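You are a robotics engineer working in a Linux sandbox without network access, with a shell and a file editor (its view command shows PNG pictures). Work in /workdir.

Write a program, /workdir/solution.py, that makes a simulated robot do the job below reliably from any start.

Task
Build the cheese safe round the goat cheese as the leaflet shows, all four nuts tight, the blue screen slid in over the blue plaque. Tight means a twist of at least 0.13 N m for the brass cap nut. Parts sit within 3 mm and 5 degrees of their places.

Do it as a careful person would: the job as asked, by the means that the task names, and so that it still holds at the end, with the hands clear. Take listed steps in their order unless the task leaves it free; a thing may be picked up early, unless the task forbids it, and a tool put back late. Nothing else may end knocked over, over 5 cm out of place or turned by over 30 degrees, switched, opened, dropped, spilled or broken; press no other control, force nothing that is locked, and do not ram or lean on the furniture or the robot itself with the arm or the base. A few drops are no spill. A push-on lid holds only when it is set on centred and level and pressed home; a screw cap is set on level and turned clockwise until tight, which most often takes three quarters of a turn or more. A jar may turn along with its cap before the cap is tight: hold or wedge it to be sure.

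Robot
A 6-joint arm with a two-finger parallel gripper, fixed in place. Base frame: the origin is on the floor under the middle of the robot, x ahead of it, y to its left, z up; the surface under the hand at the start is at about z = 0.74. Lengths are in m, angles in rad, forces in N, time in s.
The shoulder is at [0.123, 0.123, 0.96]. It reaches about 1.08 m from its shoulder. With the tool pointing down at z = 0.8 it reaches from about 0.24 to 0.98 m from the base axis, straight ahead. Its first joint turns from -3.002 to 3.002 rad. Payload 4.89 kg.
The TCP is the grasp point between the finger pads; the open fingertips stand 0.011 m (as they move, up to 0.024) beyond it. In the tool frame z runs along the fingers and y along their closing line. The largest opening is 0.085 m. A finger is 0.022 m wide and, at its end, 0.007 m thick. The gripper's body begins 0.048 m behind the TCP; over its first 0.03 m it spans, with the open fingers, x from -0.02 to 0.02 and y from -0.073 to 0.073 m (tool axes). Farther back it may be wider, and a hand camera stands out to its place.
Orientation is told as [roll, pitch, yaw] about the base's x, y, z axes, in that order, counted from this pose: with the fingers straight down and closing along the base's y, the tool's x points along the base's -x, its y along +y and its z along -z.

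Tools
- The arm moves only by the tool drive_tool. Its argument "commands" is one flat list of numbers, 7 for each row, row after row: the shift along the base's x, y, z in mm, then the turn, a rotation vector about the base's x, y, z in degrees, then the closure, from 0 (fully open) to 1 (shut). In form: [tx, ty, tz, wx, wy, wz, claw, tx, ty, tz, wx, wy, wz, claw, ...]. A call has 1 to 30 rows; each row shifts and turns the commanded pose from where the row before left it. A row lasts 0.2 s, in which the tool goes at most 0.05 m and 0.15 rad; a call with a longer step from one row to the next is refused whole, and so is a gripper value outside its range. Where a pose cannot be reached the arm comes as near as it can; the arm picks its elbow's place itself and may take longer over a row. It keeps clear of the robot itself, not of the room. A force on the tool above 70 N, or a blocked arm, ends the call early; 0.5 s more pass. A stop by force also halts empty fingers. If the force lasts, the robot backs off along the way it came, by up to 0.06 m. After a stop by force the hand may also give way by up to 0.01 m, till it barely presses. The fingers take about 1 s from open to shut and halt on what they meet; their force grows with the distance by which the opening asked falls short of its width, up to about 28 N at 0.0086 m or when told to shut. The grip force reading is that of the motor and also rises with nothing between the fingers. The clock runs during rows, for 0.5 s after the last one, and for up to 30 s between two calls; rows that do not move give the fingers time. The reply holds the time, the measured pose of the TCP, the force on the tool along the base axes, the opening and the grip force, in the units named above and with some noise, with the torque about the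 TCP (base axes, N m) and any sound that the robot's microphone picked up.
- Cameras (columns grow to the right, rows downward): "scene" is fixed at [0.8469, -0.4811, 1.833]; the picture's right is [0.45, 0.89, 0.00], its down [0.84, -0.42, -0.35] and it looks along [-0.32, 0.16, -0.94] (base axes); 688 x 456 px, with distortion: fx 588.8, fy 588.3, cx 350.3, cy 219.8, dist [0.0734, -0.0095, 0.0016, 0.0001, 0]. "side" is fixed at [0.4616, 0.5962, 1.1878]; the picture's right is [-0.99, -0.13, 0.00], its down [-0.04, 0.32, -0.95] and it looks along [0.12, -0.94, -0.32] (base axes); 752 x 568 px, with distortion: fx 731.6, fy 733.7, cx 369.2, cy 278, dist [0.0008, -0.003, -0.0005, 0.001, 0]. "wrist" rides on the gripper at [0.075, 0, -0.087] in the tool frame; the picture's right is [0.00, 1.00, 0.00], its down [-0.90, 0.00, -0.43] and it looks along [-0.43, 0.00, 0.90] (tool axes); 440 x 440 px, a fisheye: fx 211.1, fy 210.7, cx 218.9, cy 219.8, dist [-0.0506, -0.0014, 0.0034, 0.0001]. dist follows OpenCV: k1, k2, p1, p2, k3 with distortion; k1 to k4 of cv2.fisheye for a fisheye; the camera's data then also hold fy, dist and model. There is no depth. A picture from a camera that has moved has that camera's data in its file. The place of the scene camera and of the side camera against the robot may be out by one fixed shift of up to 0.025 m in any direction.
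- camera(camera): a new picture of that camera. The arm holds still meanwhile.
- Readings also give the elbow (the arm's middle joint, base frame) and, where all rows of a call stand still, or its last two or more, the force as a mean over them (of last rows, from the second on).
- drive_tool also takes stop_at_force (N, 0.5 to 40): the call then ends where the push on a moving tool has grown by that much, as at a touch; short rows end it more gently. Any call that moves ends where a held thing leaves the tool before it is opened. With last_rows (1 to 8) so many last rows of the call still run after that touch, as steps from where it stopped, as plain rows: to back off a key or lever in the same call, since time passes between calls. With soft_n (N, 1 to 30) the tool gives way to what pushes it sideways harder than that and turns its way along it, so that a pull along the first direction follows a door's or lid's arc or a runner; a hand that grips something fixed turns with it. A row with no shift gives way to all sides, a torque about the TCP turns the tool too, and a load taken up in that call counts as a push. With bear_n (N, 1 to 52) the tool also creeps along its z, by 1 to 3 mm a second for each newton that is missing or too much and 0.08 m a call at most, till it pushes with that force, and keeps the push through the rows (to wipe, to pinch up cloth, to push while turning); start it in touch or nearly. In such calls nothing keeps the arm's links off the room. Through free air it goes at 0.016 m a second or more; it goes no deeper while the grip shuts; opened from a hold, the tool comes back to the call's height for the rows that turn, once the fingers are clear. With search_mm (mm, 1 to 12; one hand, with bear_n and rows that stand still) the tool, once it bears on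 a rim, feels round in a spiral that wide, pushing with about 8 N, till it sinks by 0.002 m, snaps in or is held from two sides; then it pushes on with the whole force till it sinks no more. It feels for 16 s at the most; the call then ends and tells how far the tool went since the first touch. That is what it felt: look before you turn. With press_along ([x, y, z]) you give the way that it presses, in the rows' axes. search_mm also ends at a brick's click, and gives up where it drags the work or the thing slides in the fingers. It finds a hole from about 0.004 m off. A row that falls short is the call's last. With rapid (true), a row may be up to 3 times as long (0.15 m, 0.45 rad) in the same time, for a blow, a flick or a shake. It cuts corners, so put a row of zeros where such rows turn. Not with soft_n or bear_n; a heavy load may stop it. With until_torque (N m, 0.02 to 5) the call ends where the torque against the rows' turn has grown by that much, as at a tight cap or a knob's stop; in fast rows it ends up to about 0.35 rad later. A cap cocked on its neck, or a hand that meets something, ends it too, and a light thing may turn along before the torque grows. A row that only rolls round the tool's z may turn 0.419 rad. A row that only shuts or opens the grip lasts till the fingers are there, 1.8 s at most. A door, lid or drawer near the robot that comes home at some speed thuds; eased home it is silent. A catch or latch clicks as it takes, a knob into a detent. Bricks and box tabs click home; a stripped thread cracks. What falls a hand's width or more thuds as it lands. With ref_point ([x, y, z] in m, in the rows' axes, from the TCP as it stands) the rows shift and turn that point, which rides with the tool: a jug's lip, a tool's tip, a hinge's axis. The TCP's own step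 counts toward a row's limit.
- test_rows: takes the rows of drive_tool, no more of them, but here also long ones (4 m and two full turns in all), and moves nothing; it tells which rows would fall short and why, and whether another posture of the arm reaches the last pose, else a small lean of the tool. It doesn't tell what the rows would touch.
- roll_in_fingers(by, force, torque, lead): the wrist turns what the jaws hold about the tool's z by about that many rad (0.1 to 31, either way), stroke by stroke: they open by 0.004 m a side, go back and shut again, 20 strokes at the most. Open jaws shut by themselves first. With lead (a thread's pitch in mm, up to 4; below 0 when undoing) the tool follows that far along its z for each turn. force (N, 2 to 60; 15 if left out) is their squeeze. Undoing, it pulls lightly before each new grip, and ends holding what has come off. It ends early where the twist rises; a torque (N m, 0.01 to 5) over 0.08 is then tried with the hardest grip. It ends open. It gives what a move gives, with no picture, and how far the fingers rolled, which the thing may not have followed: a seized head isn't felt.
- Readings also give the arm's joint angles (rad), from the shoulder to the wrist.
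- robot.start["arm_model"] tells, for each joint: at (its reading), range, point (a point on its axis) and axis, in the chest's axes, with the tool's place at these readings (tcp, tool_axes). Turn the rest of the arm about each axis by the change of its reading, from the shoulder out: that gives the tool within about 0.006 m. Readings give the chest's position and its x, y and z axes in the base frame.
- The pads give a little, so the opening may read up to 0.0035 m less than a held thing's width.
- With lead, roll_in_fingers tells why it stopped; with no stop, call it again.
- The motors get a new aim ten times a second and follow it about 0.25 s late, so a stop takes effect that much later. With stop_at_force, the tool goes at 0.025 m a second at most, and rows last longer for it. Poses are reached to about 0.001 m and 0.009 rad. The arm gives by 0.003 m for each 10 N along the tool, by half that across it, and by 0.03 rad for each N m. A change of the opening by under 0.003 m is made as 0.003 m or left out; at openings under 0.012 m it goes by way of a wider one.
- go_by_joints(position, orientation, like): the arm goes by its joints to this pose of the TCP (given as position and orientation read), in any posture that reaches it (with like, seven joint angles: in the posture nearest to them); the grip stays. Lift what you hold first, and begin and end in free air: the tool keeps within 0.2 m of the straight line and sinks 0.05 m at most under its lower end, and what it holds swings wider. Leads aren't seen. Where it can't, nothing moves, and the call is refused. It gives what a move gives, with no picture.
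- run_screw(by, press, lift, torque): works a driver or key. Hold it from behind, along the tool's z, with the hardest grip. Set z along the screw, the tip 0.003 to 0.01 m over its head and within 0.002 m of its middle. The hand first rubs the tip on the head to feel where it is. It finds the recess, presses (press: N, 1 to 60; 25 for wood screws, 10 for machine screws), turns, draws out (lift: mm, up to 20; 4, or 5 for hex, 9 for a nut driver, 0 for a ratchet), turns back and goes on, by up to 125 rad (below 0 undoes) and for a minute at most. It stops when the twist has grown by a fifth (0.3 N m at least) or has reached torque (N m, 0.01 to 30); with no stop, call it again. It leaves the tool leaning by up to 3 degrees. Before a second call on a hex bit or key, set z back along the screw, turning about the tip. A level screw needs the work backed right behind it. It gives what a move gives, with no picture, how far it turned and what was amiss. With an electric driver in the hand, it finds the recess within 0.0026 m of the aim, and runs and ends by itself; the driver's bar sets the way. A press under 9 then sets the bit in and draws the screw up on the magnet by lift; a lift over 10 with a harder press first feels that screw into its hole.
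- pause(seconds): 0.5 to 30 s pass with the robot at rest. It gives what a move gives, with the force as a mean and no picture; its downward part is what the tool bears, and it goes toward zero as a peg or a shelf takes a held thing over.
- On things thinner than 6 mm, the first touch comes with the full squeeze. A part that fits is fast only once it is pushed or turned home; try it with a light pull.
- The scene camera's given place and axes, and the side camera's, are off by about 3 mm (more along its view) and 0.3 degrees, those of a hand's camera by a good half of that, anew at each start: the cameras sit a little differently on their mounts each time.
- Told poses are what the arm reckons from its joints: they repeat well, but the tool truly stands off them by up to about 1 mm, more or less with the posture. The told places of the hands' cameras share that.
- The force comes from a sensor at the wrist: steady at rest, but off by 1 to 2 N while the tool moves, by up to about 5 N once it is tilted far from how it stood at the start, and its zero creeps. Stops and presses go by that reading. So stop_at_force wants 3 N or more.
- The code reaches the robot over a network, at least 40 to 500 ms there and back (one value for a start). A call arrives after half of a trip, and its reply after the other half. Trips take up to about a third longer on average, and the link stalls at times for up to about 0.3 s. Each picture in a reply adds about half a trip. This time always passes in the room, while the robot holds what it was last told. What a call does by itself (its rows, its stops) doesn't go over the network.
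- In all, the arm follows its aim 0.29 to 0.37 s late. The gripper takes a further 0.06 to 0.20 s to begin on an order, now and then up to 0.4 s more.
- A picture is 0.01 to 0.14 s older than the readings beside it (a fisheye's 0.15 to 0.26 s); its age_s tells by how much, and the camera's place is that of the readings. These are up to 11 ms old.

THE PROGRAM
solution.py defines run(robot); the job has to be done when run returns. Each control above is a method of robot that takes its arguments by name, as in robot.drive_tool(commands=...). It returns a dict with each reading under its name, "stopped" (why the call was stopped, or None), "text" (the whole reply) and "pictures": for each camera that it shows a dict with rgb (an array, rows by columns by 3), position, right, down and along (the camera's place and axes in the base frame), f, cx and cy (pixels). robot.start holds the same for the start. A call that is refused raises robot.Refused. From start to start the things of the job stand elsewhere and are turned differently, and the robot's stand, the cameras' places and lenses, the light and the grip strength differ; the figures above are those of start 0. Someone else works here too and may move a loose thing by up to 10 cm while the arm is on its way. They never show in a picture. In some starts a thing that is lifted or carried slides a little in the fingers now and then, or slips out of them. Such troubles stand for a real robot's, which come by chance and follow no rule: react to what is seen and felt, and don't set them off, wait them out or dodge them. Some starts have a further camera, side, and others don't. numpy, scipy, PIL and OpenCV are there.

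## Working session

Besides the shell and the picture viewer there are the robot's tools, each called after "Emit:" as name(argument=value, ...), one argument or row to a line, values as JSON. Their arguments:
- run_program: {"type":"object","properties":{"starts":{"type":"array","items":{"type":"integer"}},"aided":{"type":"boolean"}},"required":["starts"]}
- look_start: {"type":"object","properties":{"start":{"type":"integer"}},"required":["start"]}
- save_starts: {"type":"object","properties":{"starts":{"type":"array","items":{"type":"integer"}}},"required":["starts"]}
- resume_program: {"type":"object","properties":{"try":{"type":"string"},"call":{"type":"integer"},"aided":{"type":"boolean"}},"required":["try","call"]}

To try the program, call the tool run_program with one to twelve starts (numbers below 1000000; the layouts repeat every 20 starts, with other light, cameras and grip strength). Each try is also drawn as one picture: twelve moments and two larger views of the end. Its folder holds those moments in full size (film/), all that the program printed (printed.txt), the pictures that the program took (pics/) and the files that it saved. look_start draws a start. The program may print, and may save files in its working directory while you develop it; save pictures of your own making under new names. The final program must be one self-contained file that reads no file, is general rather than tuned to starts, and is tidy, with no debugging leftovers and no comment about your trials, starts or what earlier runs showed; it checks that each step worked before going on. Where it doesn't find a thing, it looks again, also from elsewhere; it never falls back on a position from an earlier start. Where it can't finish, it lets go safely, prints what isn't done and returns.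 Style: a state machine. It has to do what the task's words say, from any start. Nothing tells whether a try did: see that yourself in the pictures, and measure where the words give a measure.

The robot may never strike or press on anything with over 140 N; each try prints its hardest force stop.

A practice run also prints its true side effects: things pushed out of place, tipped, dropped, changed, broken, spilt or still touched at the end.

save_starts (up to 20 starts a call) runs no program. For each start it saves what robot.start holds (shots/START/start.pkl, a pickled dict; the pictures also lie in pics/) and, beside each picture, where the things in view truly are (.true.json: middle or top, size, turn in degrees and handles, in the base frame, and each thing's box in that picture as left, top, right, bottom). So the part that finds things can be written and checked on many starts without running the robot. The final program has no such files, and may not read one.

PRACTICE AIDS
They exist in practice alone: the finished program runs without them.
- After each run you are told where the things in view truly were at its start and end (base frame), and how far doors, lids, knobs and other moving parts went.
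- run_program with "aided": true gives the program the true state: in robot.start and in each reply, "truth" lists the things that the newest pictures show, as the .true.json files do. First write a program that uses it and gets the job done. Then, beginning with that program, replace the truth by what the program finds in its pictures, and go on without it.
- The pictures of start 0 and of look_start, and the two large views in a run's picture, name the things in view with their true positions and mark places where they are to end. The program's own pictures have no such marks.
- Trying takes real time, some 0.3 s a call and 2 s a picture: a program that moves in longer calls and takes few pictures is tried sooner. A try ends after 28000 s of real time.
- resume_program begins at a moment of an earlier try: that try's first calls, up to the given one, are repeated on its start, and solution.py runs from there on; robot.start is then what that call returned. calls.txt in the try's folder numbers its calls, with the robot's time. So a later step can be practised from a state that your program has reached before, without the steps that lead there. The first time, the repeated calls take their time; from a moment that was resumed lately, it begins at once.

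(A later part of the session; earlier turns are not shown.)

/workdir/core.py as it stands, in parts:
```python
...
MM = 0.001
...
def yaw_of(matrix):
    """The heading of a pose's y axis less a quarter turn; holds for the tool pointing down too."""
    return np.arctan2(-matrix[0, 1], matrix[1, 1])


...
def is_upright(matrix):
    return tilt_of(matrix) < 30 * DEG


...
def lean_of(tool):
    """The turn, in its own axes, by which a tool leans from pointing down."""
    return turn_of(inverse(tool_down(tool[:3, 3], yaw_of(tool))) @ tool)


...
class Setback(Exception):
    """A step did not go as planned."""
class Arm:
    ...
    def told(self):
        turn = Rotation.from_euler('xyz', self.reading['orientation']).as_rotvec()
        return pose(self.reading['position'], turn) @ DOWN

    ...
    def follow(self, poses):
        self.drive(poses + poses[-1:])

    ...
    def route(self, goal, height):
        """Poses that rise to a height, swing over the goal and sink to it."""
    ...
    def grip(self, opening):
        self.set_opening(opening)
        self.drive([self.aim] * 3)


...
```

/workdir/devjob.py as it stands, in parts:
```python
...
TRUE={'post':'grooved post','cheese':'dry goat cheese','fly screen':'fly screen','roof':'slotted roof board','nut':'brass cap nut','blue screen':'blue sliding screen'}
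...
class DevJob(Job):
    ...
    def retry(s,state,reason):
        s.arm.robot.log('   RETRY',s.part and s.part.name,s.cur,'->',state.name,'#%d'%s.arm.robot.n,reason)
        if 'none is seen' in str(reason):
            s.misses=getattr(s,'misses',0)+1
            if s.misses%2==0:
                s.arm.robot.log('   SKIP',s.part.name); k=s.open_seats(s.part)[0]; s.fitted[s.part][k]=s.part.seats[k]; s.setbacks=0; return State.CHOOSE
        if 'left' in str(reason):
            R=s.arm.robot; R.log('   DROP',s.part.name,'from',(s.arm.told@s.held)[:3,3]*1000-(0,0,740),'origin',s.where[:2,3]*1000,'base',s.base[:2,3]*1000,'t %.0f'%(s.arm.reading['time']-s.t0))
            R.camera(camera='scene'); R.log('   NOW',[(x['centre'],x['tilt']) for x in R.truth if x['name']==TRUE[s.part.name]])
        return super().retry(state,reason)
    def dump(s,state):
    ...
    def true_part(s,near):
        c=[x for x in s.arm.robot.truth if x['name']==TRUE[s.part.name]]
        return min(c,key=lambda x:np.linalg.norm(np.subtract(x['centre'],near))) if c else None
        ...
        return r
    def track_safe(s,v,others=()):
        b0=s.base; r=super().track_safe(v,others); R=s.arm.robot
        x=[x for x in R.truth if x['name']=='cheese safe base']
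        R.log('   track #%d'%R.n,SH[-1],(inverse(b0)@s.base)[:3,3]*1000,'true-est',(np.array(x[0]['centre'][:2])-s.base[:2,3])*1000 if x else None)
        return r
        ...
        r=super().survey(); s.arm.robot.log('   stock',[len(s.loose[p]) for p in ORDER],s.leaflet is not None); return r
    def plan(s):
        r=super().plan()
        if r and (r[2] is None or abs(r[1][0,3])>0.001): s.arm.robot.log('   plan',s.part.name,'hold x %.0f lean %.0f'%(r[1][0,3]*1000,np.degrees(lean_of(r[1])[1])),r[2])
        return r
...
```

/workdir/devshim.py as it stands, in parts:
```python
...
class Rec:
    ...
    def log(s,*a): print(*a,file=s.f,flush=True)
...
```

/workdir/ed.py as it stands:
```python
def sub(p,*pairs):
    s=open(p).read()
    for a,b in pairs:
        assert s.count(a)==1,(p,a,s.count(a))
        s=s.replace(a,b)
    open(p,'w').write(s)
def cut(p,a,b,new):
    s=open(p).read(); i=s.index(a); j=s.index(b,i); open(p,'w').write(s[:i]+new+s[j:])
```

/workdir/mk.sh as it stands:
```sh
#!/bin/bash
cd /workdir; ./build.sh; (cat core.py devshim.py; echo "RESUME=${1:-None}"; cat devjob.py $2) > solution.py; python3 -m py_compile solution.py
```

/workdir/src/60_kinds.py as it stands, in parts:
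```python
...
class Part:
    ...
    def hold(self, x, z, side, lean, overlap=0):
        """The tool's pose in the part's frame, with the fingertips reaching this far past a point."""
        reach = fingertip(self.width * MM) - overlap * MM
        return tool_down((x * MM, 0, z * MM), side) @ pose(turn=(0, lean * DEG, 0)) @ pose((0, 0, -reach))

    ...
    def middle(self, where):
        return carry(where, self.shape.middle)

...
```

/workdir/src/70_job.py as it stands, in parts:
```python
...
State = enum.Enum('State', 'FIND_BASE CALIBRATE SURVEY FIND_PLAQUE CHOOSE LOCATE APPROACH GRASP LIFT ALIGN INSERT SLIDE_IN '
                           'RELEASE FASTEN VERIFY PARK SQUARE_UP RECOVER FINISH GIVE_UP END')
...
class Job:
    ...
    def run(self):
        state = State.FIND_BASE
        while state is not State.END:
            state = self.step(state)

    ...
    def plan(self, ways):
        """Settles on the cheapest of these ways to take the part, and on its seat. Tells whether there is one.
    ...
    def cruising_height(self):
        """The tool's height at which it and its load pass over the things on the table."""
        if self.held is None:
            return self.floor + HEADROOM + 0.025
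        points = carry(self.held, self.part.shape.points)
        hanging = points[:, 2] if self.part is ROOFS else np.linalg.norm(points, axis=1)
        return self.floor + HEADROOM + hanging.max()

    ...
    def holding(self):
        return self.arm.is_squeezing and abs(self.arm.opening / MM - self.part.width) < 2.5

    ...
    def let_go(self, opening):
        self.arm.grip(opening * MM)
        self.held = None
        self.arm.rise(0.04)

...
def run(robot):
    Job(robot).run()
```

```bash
        arm.creep(shifted(rest @ inverse(self.held), UP * -6 * MM), 4, 1.5 * MM)
        return rest

    def wipe_level(self):
        """Wipes a screen to and fro on the table, so that it turns in the fingers until it stands square. Returns its pose."""
        arm, lane = self.arm, 0.1
        ends = [level(x, 0, 0) for x in (lane / 2, -lane / 2)]
        spot = self.parking_place(ends, [inverse(self.held)])
        tool = spot @ ends[0] @ inverse(self.held)
        self.travel(shifted(tool, UP * 0.08))
        arm.creep(shifted(tool, UP * -0.02), 4, 3 * MM)
        for stroke in (-lane, 0.6 * lane):
            arm.wipe(stroke * spot[:3, 0])
        return level(*(arm.told @ self.held)[:2, 3], self.floor, yaw_of(arm.told))

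    def seen_at(self, view):
        """The part's pose from its seat, or None if the view does not show it there."""
        part, seat = self.part, self.base @ self.seat
        spreads = (3 * MM, 3 * MM, 1e-6) if part is CHEESES else (0.7 * MM, 0.7 * MM, 4 * MM)
        fits = [fit(view.behind(self.fittings()), part.seen_held, seat @ level(0, 0, z * MM), (*spreads, 1e-6, 1e-6, 0.01), (4, 3, 2))
                for z in ((0,) if part in (CHEESES, NUTS) else (0, 8, 16, 24))]
        where, share = max(fits, key=lambda pair: pair[1] - pair[0][2, 3] * 5)
        return inverse(seat) @ where if share > 0.6 else None

    # ------------------------------------------------ states

    def find_base(self):
        for station in [self.arm.aim[:3, 3]] + [0.6 * heading(angle) for angle in (-0.6, 0.1, -1.2, 0.7)]:
            for self.base in find_base([self.look_down(station, 0.38)], station, 0.6, self.floor):
                return State.CALIBRATE
        return State.GIVE_UP

    def calibrate(self):
        """Measures the base, the table's height and the hand camera's place on the tool."""
        centre = self.base[:3, 3]
        self.travel(tool_down(centre + UP * 0.32, bearing(centre)))
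        shots = [self.camera.shoot()]
        for base in find_base([self.camera.develop(*shots[0])], centre, 0.15, self.floor):
            for twist in (135, 45, -45, -135):
                self.arm.follow(self.arm.route(tool_down(base[:3, 3] + UP * 0.19, swing_at(base[:3, 3]) - twist * DEG), 0))
                shots.append(self.camera.shoot())
            mount, base, share = calibrate([self.camera.develop(*shot) for shot in shots], base)
            if share > 0.8:
                self.camera.mount, self.base, self.floor, self.is_oriented = mount, base, base[2, 3], False
                return State.SURVEY
        return self.retry(State.FIND_BASE, 'its pictures do not agree')

    def survey(self):
        """Looks over the table, from more places as long as something is missing."""
        centre, views = self.base[:3, 3], []
        radius = np.clip(np.linalg.norm(centre[:2]) + 0.1, 0.55, 0.72)
        middle = bearing(centre) + 0.12 * np.sin(2.4 * self.setbacks)
        wanted = {part: len(self.open_seats(part)) for part in ORDER if self.open_seats(part)}
        for outward, sweep in ((0, (0.55, 0, -0.55)), (-0.17, (-0.9, -0.3, 0.3, 0.9)), (0.13, (0.8, 0.3, -0.3, -0.8))):
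            views += [self.look_down((radius + outward) * heading(middle + turn), 0.38) for turn in sweep]
            if self.leaflet is None:
                self.leaflet = find_leaflet(views, centre + 0.3 * heading(bearing(centre)), 0.35, self.floor)
            self.track_rack(views, centre, 0.6)
            for part in wanted:
                self.loose[part] = [where for where in self.loose[part] if part in RACKED and is_upright(where)]
                self.loose[part] += self.spot(part, views, centre, 0.65, wanted[part] - len(self.loose[part]))
            if all(len(self.loose[part]) >= count for part, count in wanted.items()):
                break
        if self.ground is None:
            corners = np.vstack([carry(where, shape.points) for shape, where in self.kit() if shape is not NUT])
            self.ground = Solid([(x, y, self.floor + z) for x, y, _ in corners for z in (-1, 1)])
        return State.CHOOSE if self.is_oriented else State.FIND_PLAQUE

    def find_plaque(self):
        """Turns the base's frame so that the plaque lies on its -y side."""
        sides = [self.base @ level(0, 0, 0, k * QUARTER) for k in range(4)]
        possible = []
        for side in sorted(sides, key=lambda side: side[:2, 1] @ self.base[:2, 3], reverse=True):
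            view = self.look_down(carry(side, (0, -0.15, 0)), 0.225, yaw_of(side) + QUARTER)
            mark = plaque_mark(view.behind(self.obstacles()[1:]), side)
            if mark is None or mark > 0.12:
                possible.append(side)
            if mark is not None and mark > 0.3:
                possible = [side]
                break
        if len(possible) != 1:
            return self.retry(State.FIND_BASE, 'its plaque is not seen')
        self.base, self.is_oriented = possible[0], True
        return State.CHOOSE

    def choose(self):
        self.part = next((part for part in ORDER if self.open_seats(part)), None)
        if self.part is None:
            return State.FINISH
        return State.LOCATE if self.loose[self.part] else self.retry(State.SURVEY, 'none is seen')

    def locate(self):
        """Looks at the next part from above, and round about in case it has been moved."""
        part, expected = self.part, self.loose[self.part][0]
        place = part.middle(expected)
        is_screen = part in RACKED and is_upright(expected)
        yaw = bearing(place) + (wrap(yaw_of(expected) - bearing(place), np.pi) if is_screen else 0)
        view = self.look_at(place, 0.32 if self.on_safe(expected) and part is ROOFS else 0.225, yaw)
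        if is_screen and self.in_rack(expected):
            self.track_rack([view], self.rack[:3, 3], 0.12)
        found = [self.loose[part].pop(0)] if self.loose[part] else []
        if is_screen:
            found = [part.seek(view, where) for where in found]
        elif not self.on_safe(expected):
            found = sorted(self.spot(part, [view], place, 0.13, 1), key=lambda where: np.linalg.norm(part.middle(where) - place))
        self.where = part.refine(view.behind(self.fittings()), found[0]) if found else None
        self.seat, self.is_tight = None, False
        return self.retry(State.SURVEY, 'it is not where it was') if self.where is None else State.APPROACH

    def approach(self):
        """Brings the open fingers round the part, after a last look from close by."""
        part, arm = self.part, self.arm
        if not self.plan(part.holds(self.where)):
            self.loose[part].append(self.where)
            self.where = None
            return self.retry(State.SURVEY if len(self.loose[part]) == 1 else State.LOCATE, 'the hand cannot get at it')
        arm.set_opening(part.wide * MM)
        self.travel(shifted(self.where @ self.hold, UP * (part.bite + 20) * MM))
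        exact = part.refine(self.look().behind(self.fittings()), self.where)
        if exact is None:
            self.leave(self.where)
            return self.retry(State.LOCATE, 'it has moved')
        change, self.where = inverse(self.where) @ exact, exact
        if np.linalg.norm(change[:3, 3]) > 5 * MM or np.linalg.norm(turn_of(change)) > (6 if is_upright(exact) else 15) * DEG:
            return self.retry(State.APPROACH, 'it is not as it seemed')
        if arm.creep(exact @ self.hold, 6, 5 * MM):
            return State.GRASP
        self.let_go(part.wide)
        self.leave(exact)
        return self.retry(State.LOCATE, 'the fingers met something')

    def grasp(self):
        self.arm.grip(self.part.squeeze * MM)
        if not self.holding():
            self.let_go(self.part.wide)
            self.leave(self.where)
            return self.retry(State.LOCATE, 'the fingers missed it')
        change = inverse(self.look().tool) @ self.where @ self.hold
        self.held = self.gripped = pose((change[0, 3], 0, change[2, 3]), (0, turn_of(change)[1], 0)) @ inverse(self.hold)
        return State.LIFT

    def lift(self):
        self.arm.rise(0.035, 0.012)
        if not self.check_hold(self.look()):
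            return self.retry(State.PARK, 'it has slid in the fingers')
        return self.retry(State.PARK, 'it has to be gripped anew') if self.seat is None else State.ALIGN

    def align(self):
        """Brings the part over its seat, close above the place where it enters."""
        tool = self.tool_at(0)
        if self.part is not CHEESES or apart(tool, self.arm.aim) > 0.015:
            self.travel(shifted(tool, UP * max(self.cruising_height() - tool[2, 3], (self.part.entry + 30) * MM)))
        is_held_well, is_seen = self.measure()
        if not is_seen:
            self.refind_safe()
            return self.retry(State.ALIGN, 'the safe has moved')
        if is_held_well:
            self.arm.move(self.tool_at(self.height()), 0.01)
            is_free = self.arm.creep(self.tool_at(self.part.entry + 5), 3.5, 3 * MM)
            if not is_free and self.height() < self.part.seated:
                return State.RELEASE
            is_held_well = is_free and self.measure()[0]
        if not is_held_well:
            return self.retry(State.PARK, 'it has slid in the fingers')
        self.aim_at(self.part.entry + 5)
        return State.SLIDE_IN if self.part in RACKED else State.INSERT

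    def insert(self):
        """Lowers the part to its seat; where it catches, aims anew and feels for the way in."""
        for width in (1.5, 2, 2.5, 3):
            if self.lower():
                return State.RELEASE
            self.back_off(self.height() + 3)
            if not self.lower():
                self.arm.feel_in(width)
        return State.RELEASE if self.lower() else self.retry(State.PARK, 'it does not go in')

    def slide_in(self):
        """Lowers a screen into its grooves. Bearing down would turn it in the fingers, so it is tried spot by spot."""
        is_centred = abs(self.held[0, 3]) < 0.02
        for nudge in [(0, 0), (1.4, 0), (-1.4, 0), (0, 1.2), (0, -1.2), (2.6, 0), (-2.6, 0)] * is_centred + [None]:
            if self.lower():
                if self.height() > 2:
                    self.arm.creep(self.tool_at(-2), 10, MM)
                return State.RELEASE
            if nudge is not None:
                self.back_off(max(self.height() + 3, self.part.entry + 5), nudge)
        return self.retry(State.PARK, 'it does not go in')

    def release(self):
        self.where = self.base @ self.seat
        if self.part is not NUTS:
            self.let_go(self.part.width + 12)
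            return State.VERIFY
        self.arm.grip(28 * MM)
        self.held = None
        return State.FASTEN

    def fasten(self):
        """Turns the nut that sits on its stud until it is tight. One that binds at once is turned back off."""
        arm, total = self.arm, 0.0
        place = carry(self.where, NUTS.hold(0, NUTS.tips + 5.5, 0, 0)[:3, 3])
        arm.settle(tool_down(place, yaw_of(arm.aim)), np.array([0, 0, 0.015]))
        while not self.is_tight and total < 70:
            rolled, self.is_tight = arm.roll(by=24, force=15, torque=TIGHT, lead=0.8)
            total += max(rolled, 5)
        if total < 15:
            self.is_tight = False
            arm.roll(by=-total - 6, force=30, lead=-0.8)
        self.let_go(28)
        return State.VERIFY

    def verify(self):
        """Looks whether the part is in its place, from further sides if need be."""
        part, yaw = self.part, yaw_of(self.arm.aim)
        seat = self.base @ self.seat
        for place, turn in ((self.base[:3, 3], 0), (seat[:3, 3], 0), (seat[:3, 3], QUARTER), (seat[:3, 3], -QUARTER)):
            view = self.look_at(place, 0.26, yaw + turn)
            if part is not ROOFS:
                self.track_safe(view.behind([(part.shape, seat)]))
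            off = self.seen_at(view)
            if off is not None:
                break
        self.where = None
        if off is None:
            return self.retry(State.SURVEY, 'it is not on its seat')
        if not part.is_home(off) or part is NUTS and not self.is_tight:
            self.leave(self.base @ self.seat @ (level(0, 0, 5.5 * MM) if part is NUTS else off))
            return self.retry(State.LOCATE, 'it is not home')
        self.fitted[part][self.slot] = self.seat
        if part is ROOFS:
            self.fitted[part][self.slot] = self.seat @ level(*np.clip(off[:2, 3], -0.8 * MM, 0.8 * MM), 0)
        self.setbacks = 0
        return State.CHOOSE

    def park(self):
        """Puts the held part down on the table, to be gripped anew."""
        rest = self.set_down()
        if self.part in RACKED:
            self.arm.grip(self.part.wide * MM)
            self.where, self.held = rest, None
            return State.SQUARE_UP
        self.let_go(self.part.wide)
        self.leave(rest)
        return State.LOCATE

    def square_up(self):
        """Moves the open fingers along a standing screen to a new hold, without leaving it."""
        part, arm = self.part, self.arm
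        arm.move(self.where @ part.hold(30 * (part is FLY_SCREENS), part.tips, 0, 0), 0.008)
        where = part.seek(self.look(), self.where)
        if not self.plan([(cost, hold, [where]) for cost, hold, _ in part.holds(where)]):
            raise Setback('the hand cannot get at it')
        arm.move(self.where @ self.hold, 0.008)
        return State.GRASP

    def recover(self):
        """Gets clear after an unforeseen stop, or after the part has left the fingers."""
        arm = self.arm
        if self.held is not None:
            if self.holding():
                return State.PARK
            under = arm.aim @ self.held
            if apart(under, self.where) > 0.03:
                self.where = level(*self.part.middle(under)[:2], self.floor, yaw_of(under))
        self.let_go(max(arm.opening / MM, self.part.wide if self.part else 0))
        if not self.is_oriented:
            return State.FIND_BASE
        self.refind_safe()
        if self.where is not None and self.seat is not None and apart(self.where, self.base @ self.seat) < 0.02:
            return State.VERIFY
        if self.where is not None:
            self.leave(self.where)
        return State.CHOOSE

    def finish(self):
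        self.arm.rise(0.08)
        print('The cheese safe is built.')
        return State.END

    def give_up(self):
        print('Not done: ' + ', '.join(f'{len(self.open_seats(part))} x {part.name}' for part in ORDER if self.open_seats(part)))
        if self.held is not None and self.holding():
            self.set_down()
            self.let_go(self.part.wide)
        self.arm.rise(0.05)
        return State.END


def run(robot):
    Job(robot).run()
E
python3 - <<'E'
from ed import *
sub('/workdir/src/40_detect.py',('''        if share > 0.5:
            return where
    return None


def find_roof''','''        if share > 0.5:
            return [where]
    return []


def find_roof'''),('''"""The base's pose, to within a quarter turn."""''','''"""The base's pose, to within a quarter turn, in a list that is empty if it is not seen."""'''))
E
grep -h "gripper_force\|w 5[0-3]" runs/020_start5/log.txt | head -5; grep -h "^   seen post" runs/020*/log.txt | awk '{print $4}' | sort | tr '\n' ' ' | cut -c1-300; echo; grep -h "^   seen fly" runs/020*/log.txt | cut -c20-130 | sort -k2 | head -8
```

```text
  #134 drive 3 z 765.5 F [0.15, -0.6, 1.03] w 53.2 11.3 
  #136 drive 7 z 800.6 F [-0.2, -0.5, -0.4] w 53.2 10.8 
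  #138 drive 24 z 960.5 F [-0.3, -0.8, 0.2] w 53.2 11.2 
  #140 drive 2 z 960.5 F [-0.4, -0.9, 0.1] w 53.2 11.3 
  #141 drive 30 3.5 z 870.7 F [0.1, -0.5, 0.0] w 53.2 11.1 
[0.83] [0.84] [0.85] [0.85] [0.86] [0.86] [0.86] [0.87] [0.87] [0.87] [0.88] [0.88] [0.88] [0.89] [0.89] [0.8] [0.91] [0.91] [0.91] [0.92] [0.92] [0.93] [0.93] [0.93] [0.95] [0.96] [0.96] [0.9] [0.9] [0.9] [0.9] 

#205 [0.87, 0.86, 0.59, 0.57] (-0.0 -0.3 1.6 | 0 -0 -5) true [-0.04 -1.    1.36]
#172 [0.89, 0.88, 0.66, 0.45] (-0.0 -0.1 -0.4 | -0 -0 -5) true [0.46 0.56 1.22]
#194 [0.89, 0.91, 0.51, 0.31] (0.0 0.4 2.0 | -0 -0 -6) true [-0.5   0.37  1.2 ]
#201 [0.9, 0.89, 0.61, 0.46] (0.0 -0.1 -0.4 | 0 0 2) true [0.53 0.19 0.81]
#225 [0.91, 0.9, 0.51, 0.48] (-0.0 -0.2 0.5 | -0 0 0) true [0.34 0.28 1.97]
#175 [0.91, 0.91, 0.52, 0.5] (-0.0 -0.4 2.6 | 0 0 -4) true [-0.47 -0.18  2.42]
#176 [0.92, 0.92, 0.52, 0.51] (-0.0 0.2 -0.2 | 0 0 -0) true [ 0.1  -0.32  0.83]
#184 [0.93, 0.91, 0.41, 0.42] (0.0 -0.3 0.9 | 0 0 1) true [ 0.92 -0.17  0.24]
```

```bash
cd /workdir && python3 - <<'E'
from ed import *
sub('src/70_job.py',("self.let_go(max(arm.opening / MM, self.part.wide if self.part else 0))","self.let_go(max(arm.opening / MM, self.part.width + 12 if self.part else 0))"))
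sub('devjob.py',
("def track_safe(s,v,others=()):\n        b0=s.base; r=super().track_safe(v,others)","def track_safe(s,v):\n        b0=s.base; r=super().track_safe(v)"),
("""        if 'none is seen' in str(reason):
            s.misses=getattr(s,'misses',0)+1
            if s.misses%2==0:""","""        if 'none is seen' in str(reason):
            s.misses=getattr(s,'misses',0)+1
            if s.misses%2==0:"""),
("        if 'left' in str(reason):\n","        if s.held is not None and state is State.RECOVER and not s.holding():\n"),
("'origin',s.where[:2,3]*1000,'base',s.base[:2,3]*1000,'t %.0f'%","'origin',s.where[:2,3]*1000,'base',s.base[:2,3]*1000,'t %.1f'%"),
("if x['name']==TRUE[s.part.name]])\n        return super().retry","if x['name']==TRUE[s.part.name] and (x['tilt']>3 or np.linalg.norm(x['centre'][:2]-s.arm.told[:2,3])<0.06)])\n        return super().retry"))
cut('devjob.py','    def plan(s):','def run(robot)','''    def plan(s,ways):
        r=super().plan(ways)
        if r and (s.seat is None or abs(lean_of(s.hold)[1])>0.3): s.arm.robot.log('   plan',s.part.name,'hold x %.0f lean %.0f'%(s.hold[0,3]*1000,np.degrees(lean_of(s.hold)[1])),s.slot)
        return r
    def grasp(s):
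        x=s.true_part(s.part.middle(s.where))
        if x is not None and (not is_upright(s.where) or x['tilt']>3): s.arm.robot.log('   NOTE lying true-est',(x['centre']-s.part.middle(s.where))*1000,x['tilt'],x['yaw'],'%.0f'%np.degrees(yaw_of(s.where)))
        return super().grasp()
    def travel(s,goal):
        key=s.part and (s.part.name,len(s.fitted[s.part]))
        if s.cur=='ALIGN' and key in INJECT and key not in s.__dict__.setdefault('injected',[]):
            s.injected.append(key); poses=s.arm.route(goal,s.cruising_height()); f=INJECT[key]
            if f is None: f=np.random.default_rng(int(s.base[0,3]*1e5)+len(s.injected)).uniform(0.1,0.75)
            s.arm.follow(poses[:max(1,int(f*len(poses)))]); s.arm.grip((s.part.width+8)*MM); s.arm.robot.pause(seconds=1); raise Setback('injected drop')
        super().travel(goal)
INJECT={}
''')
E
./mk.sh None && python3 -c "import core" && cat build.sh && python3 -m pyflakes core.py 2>/dev/null | head
```

```text
#!/bin/bash
cd /workdir; cat src/[0-9]*.py > core.py
```

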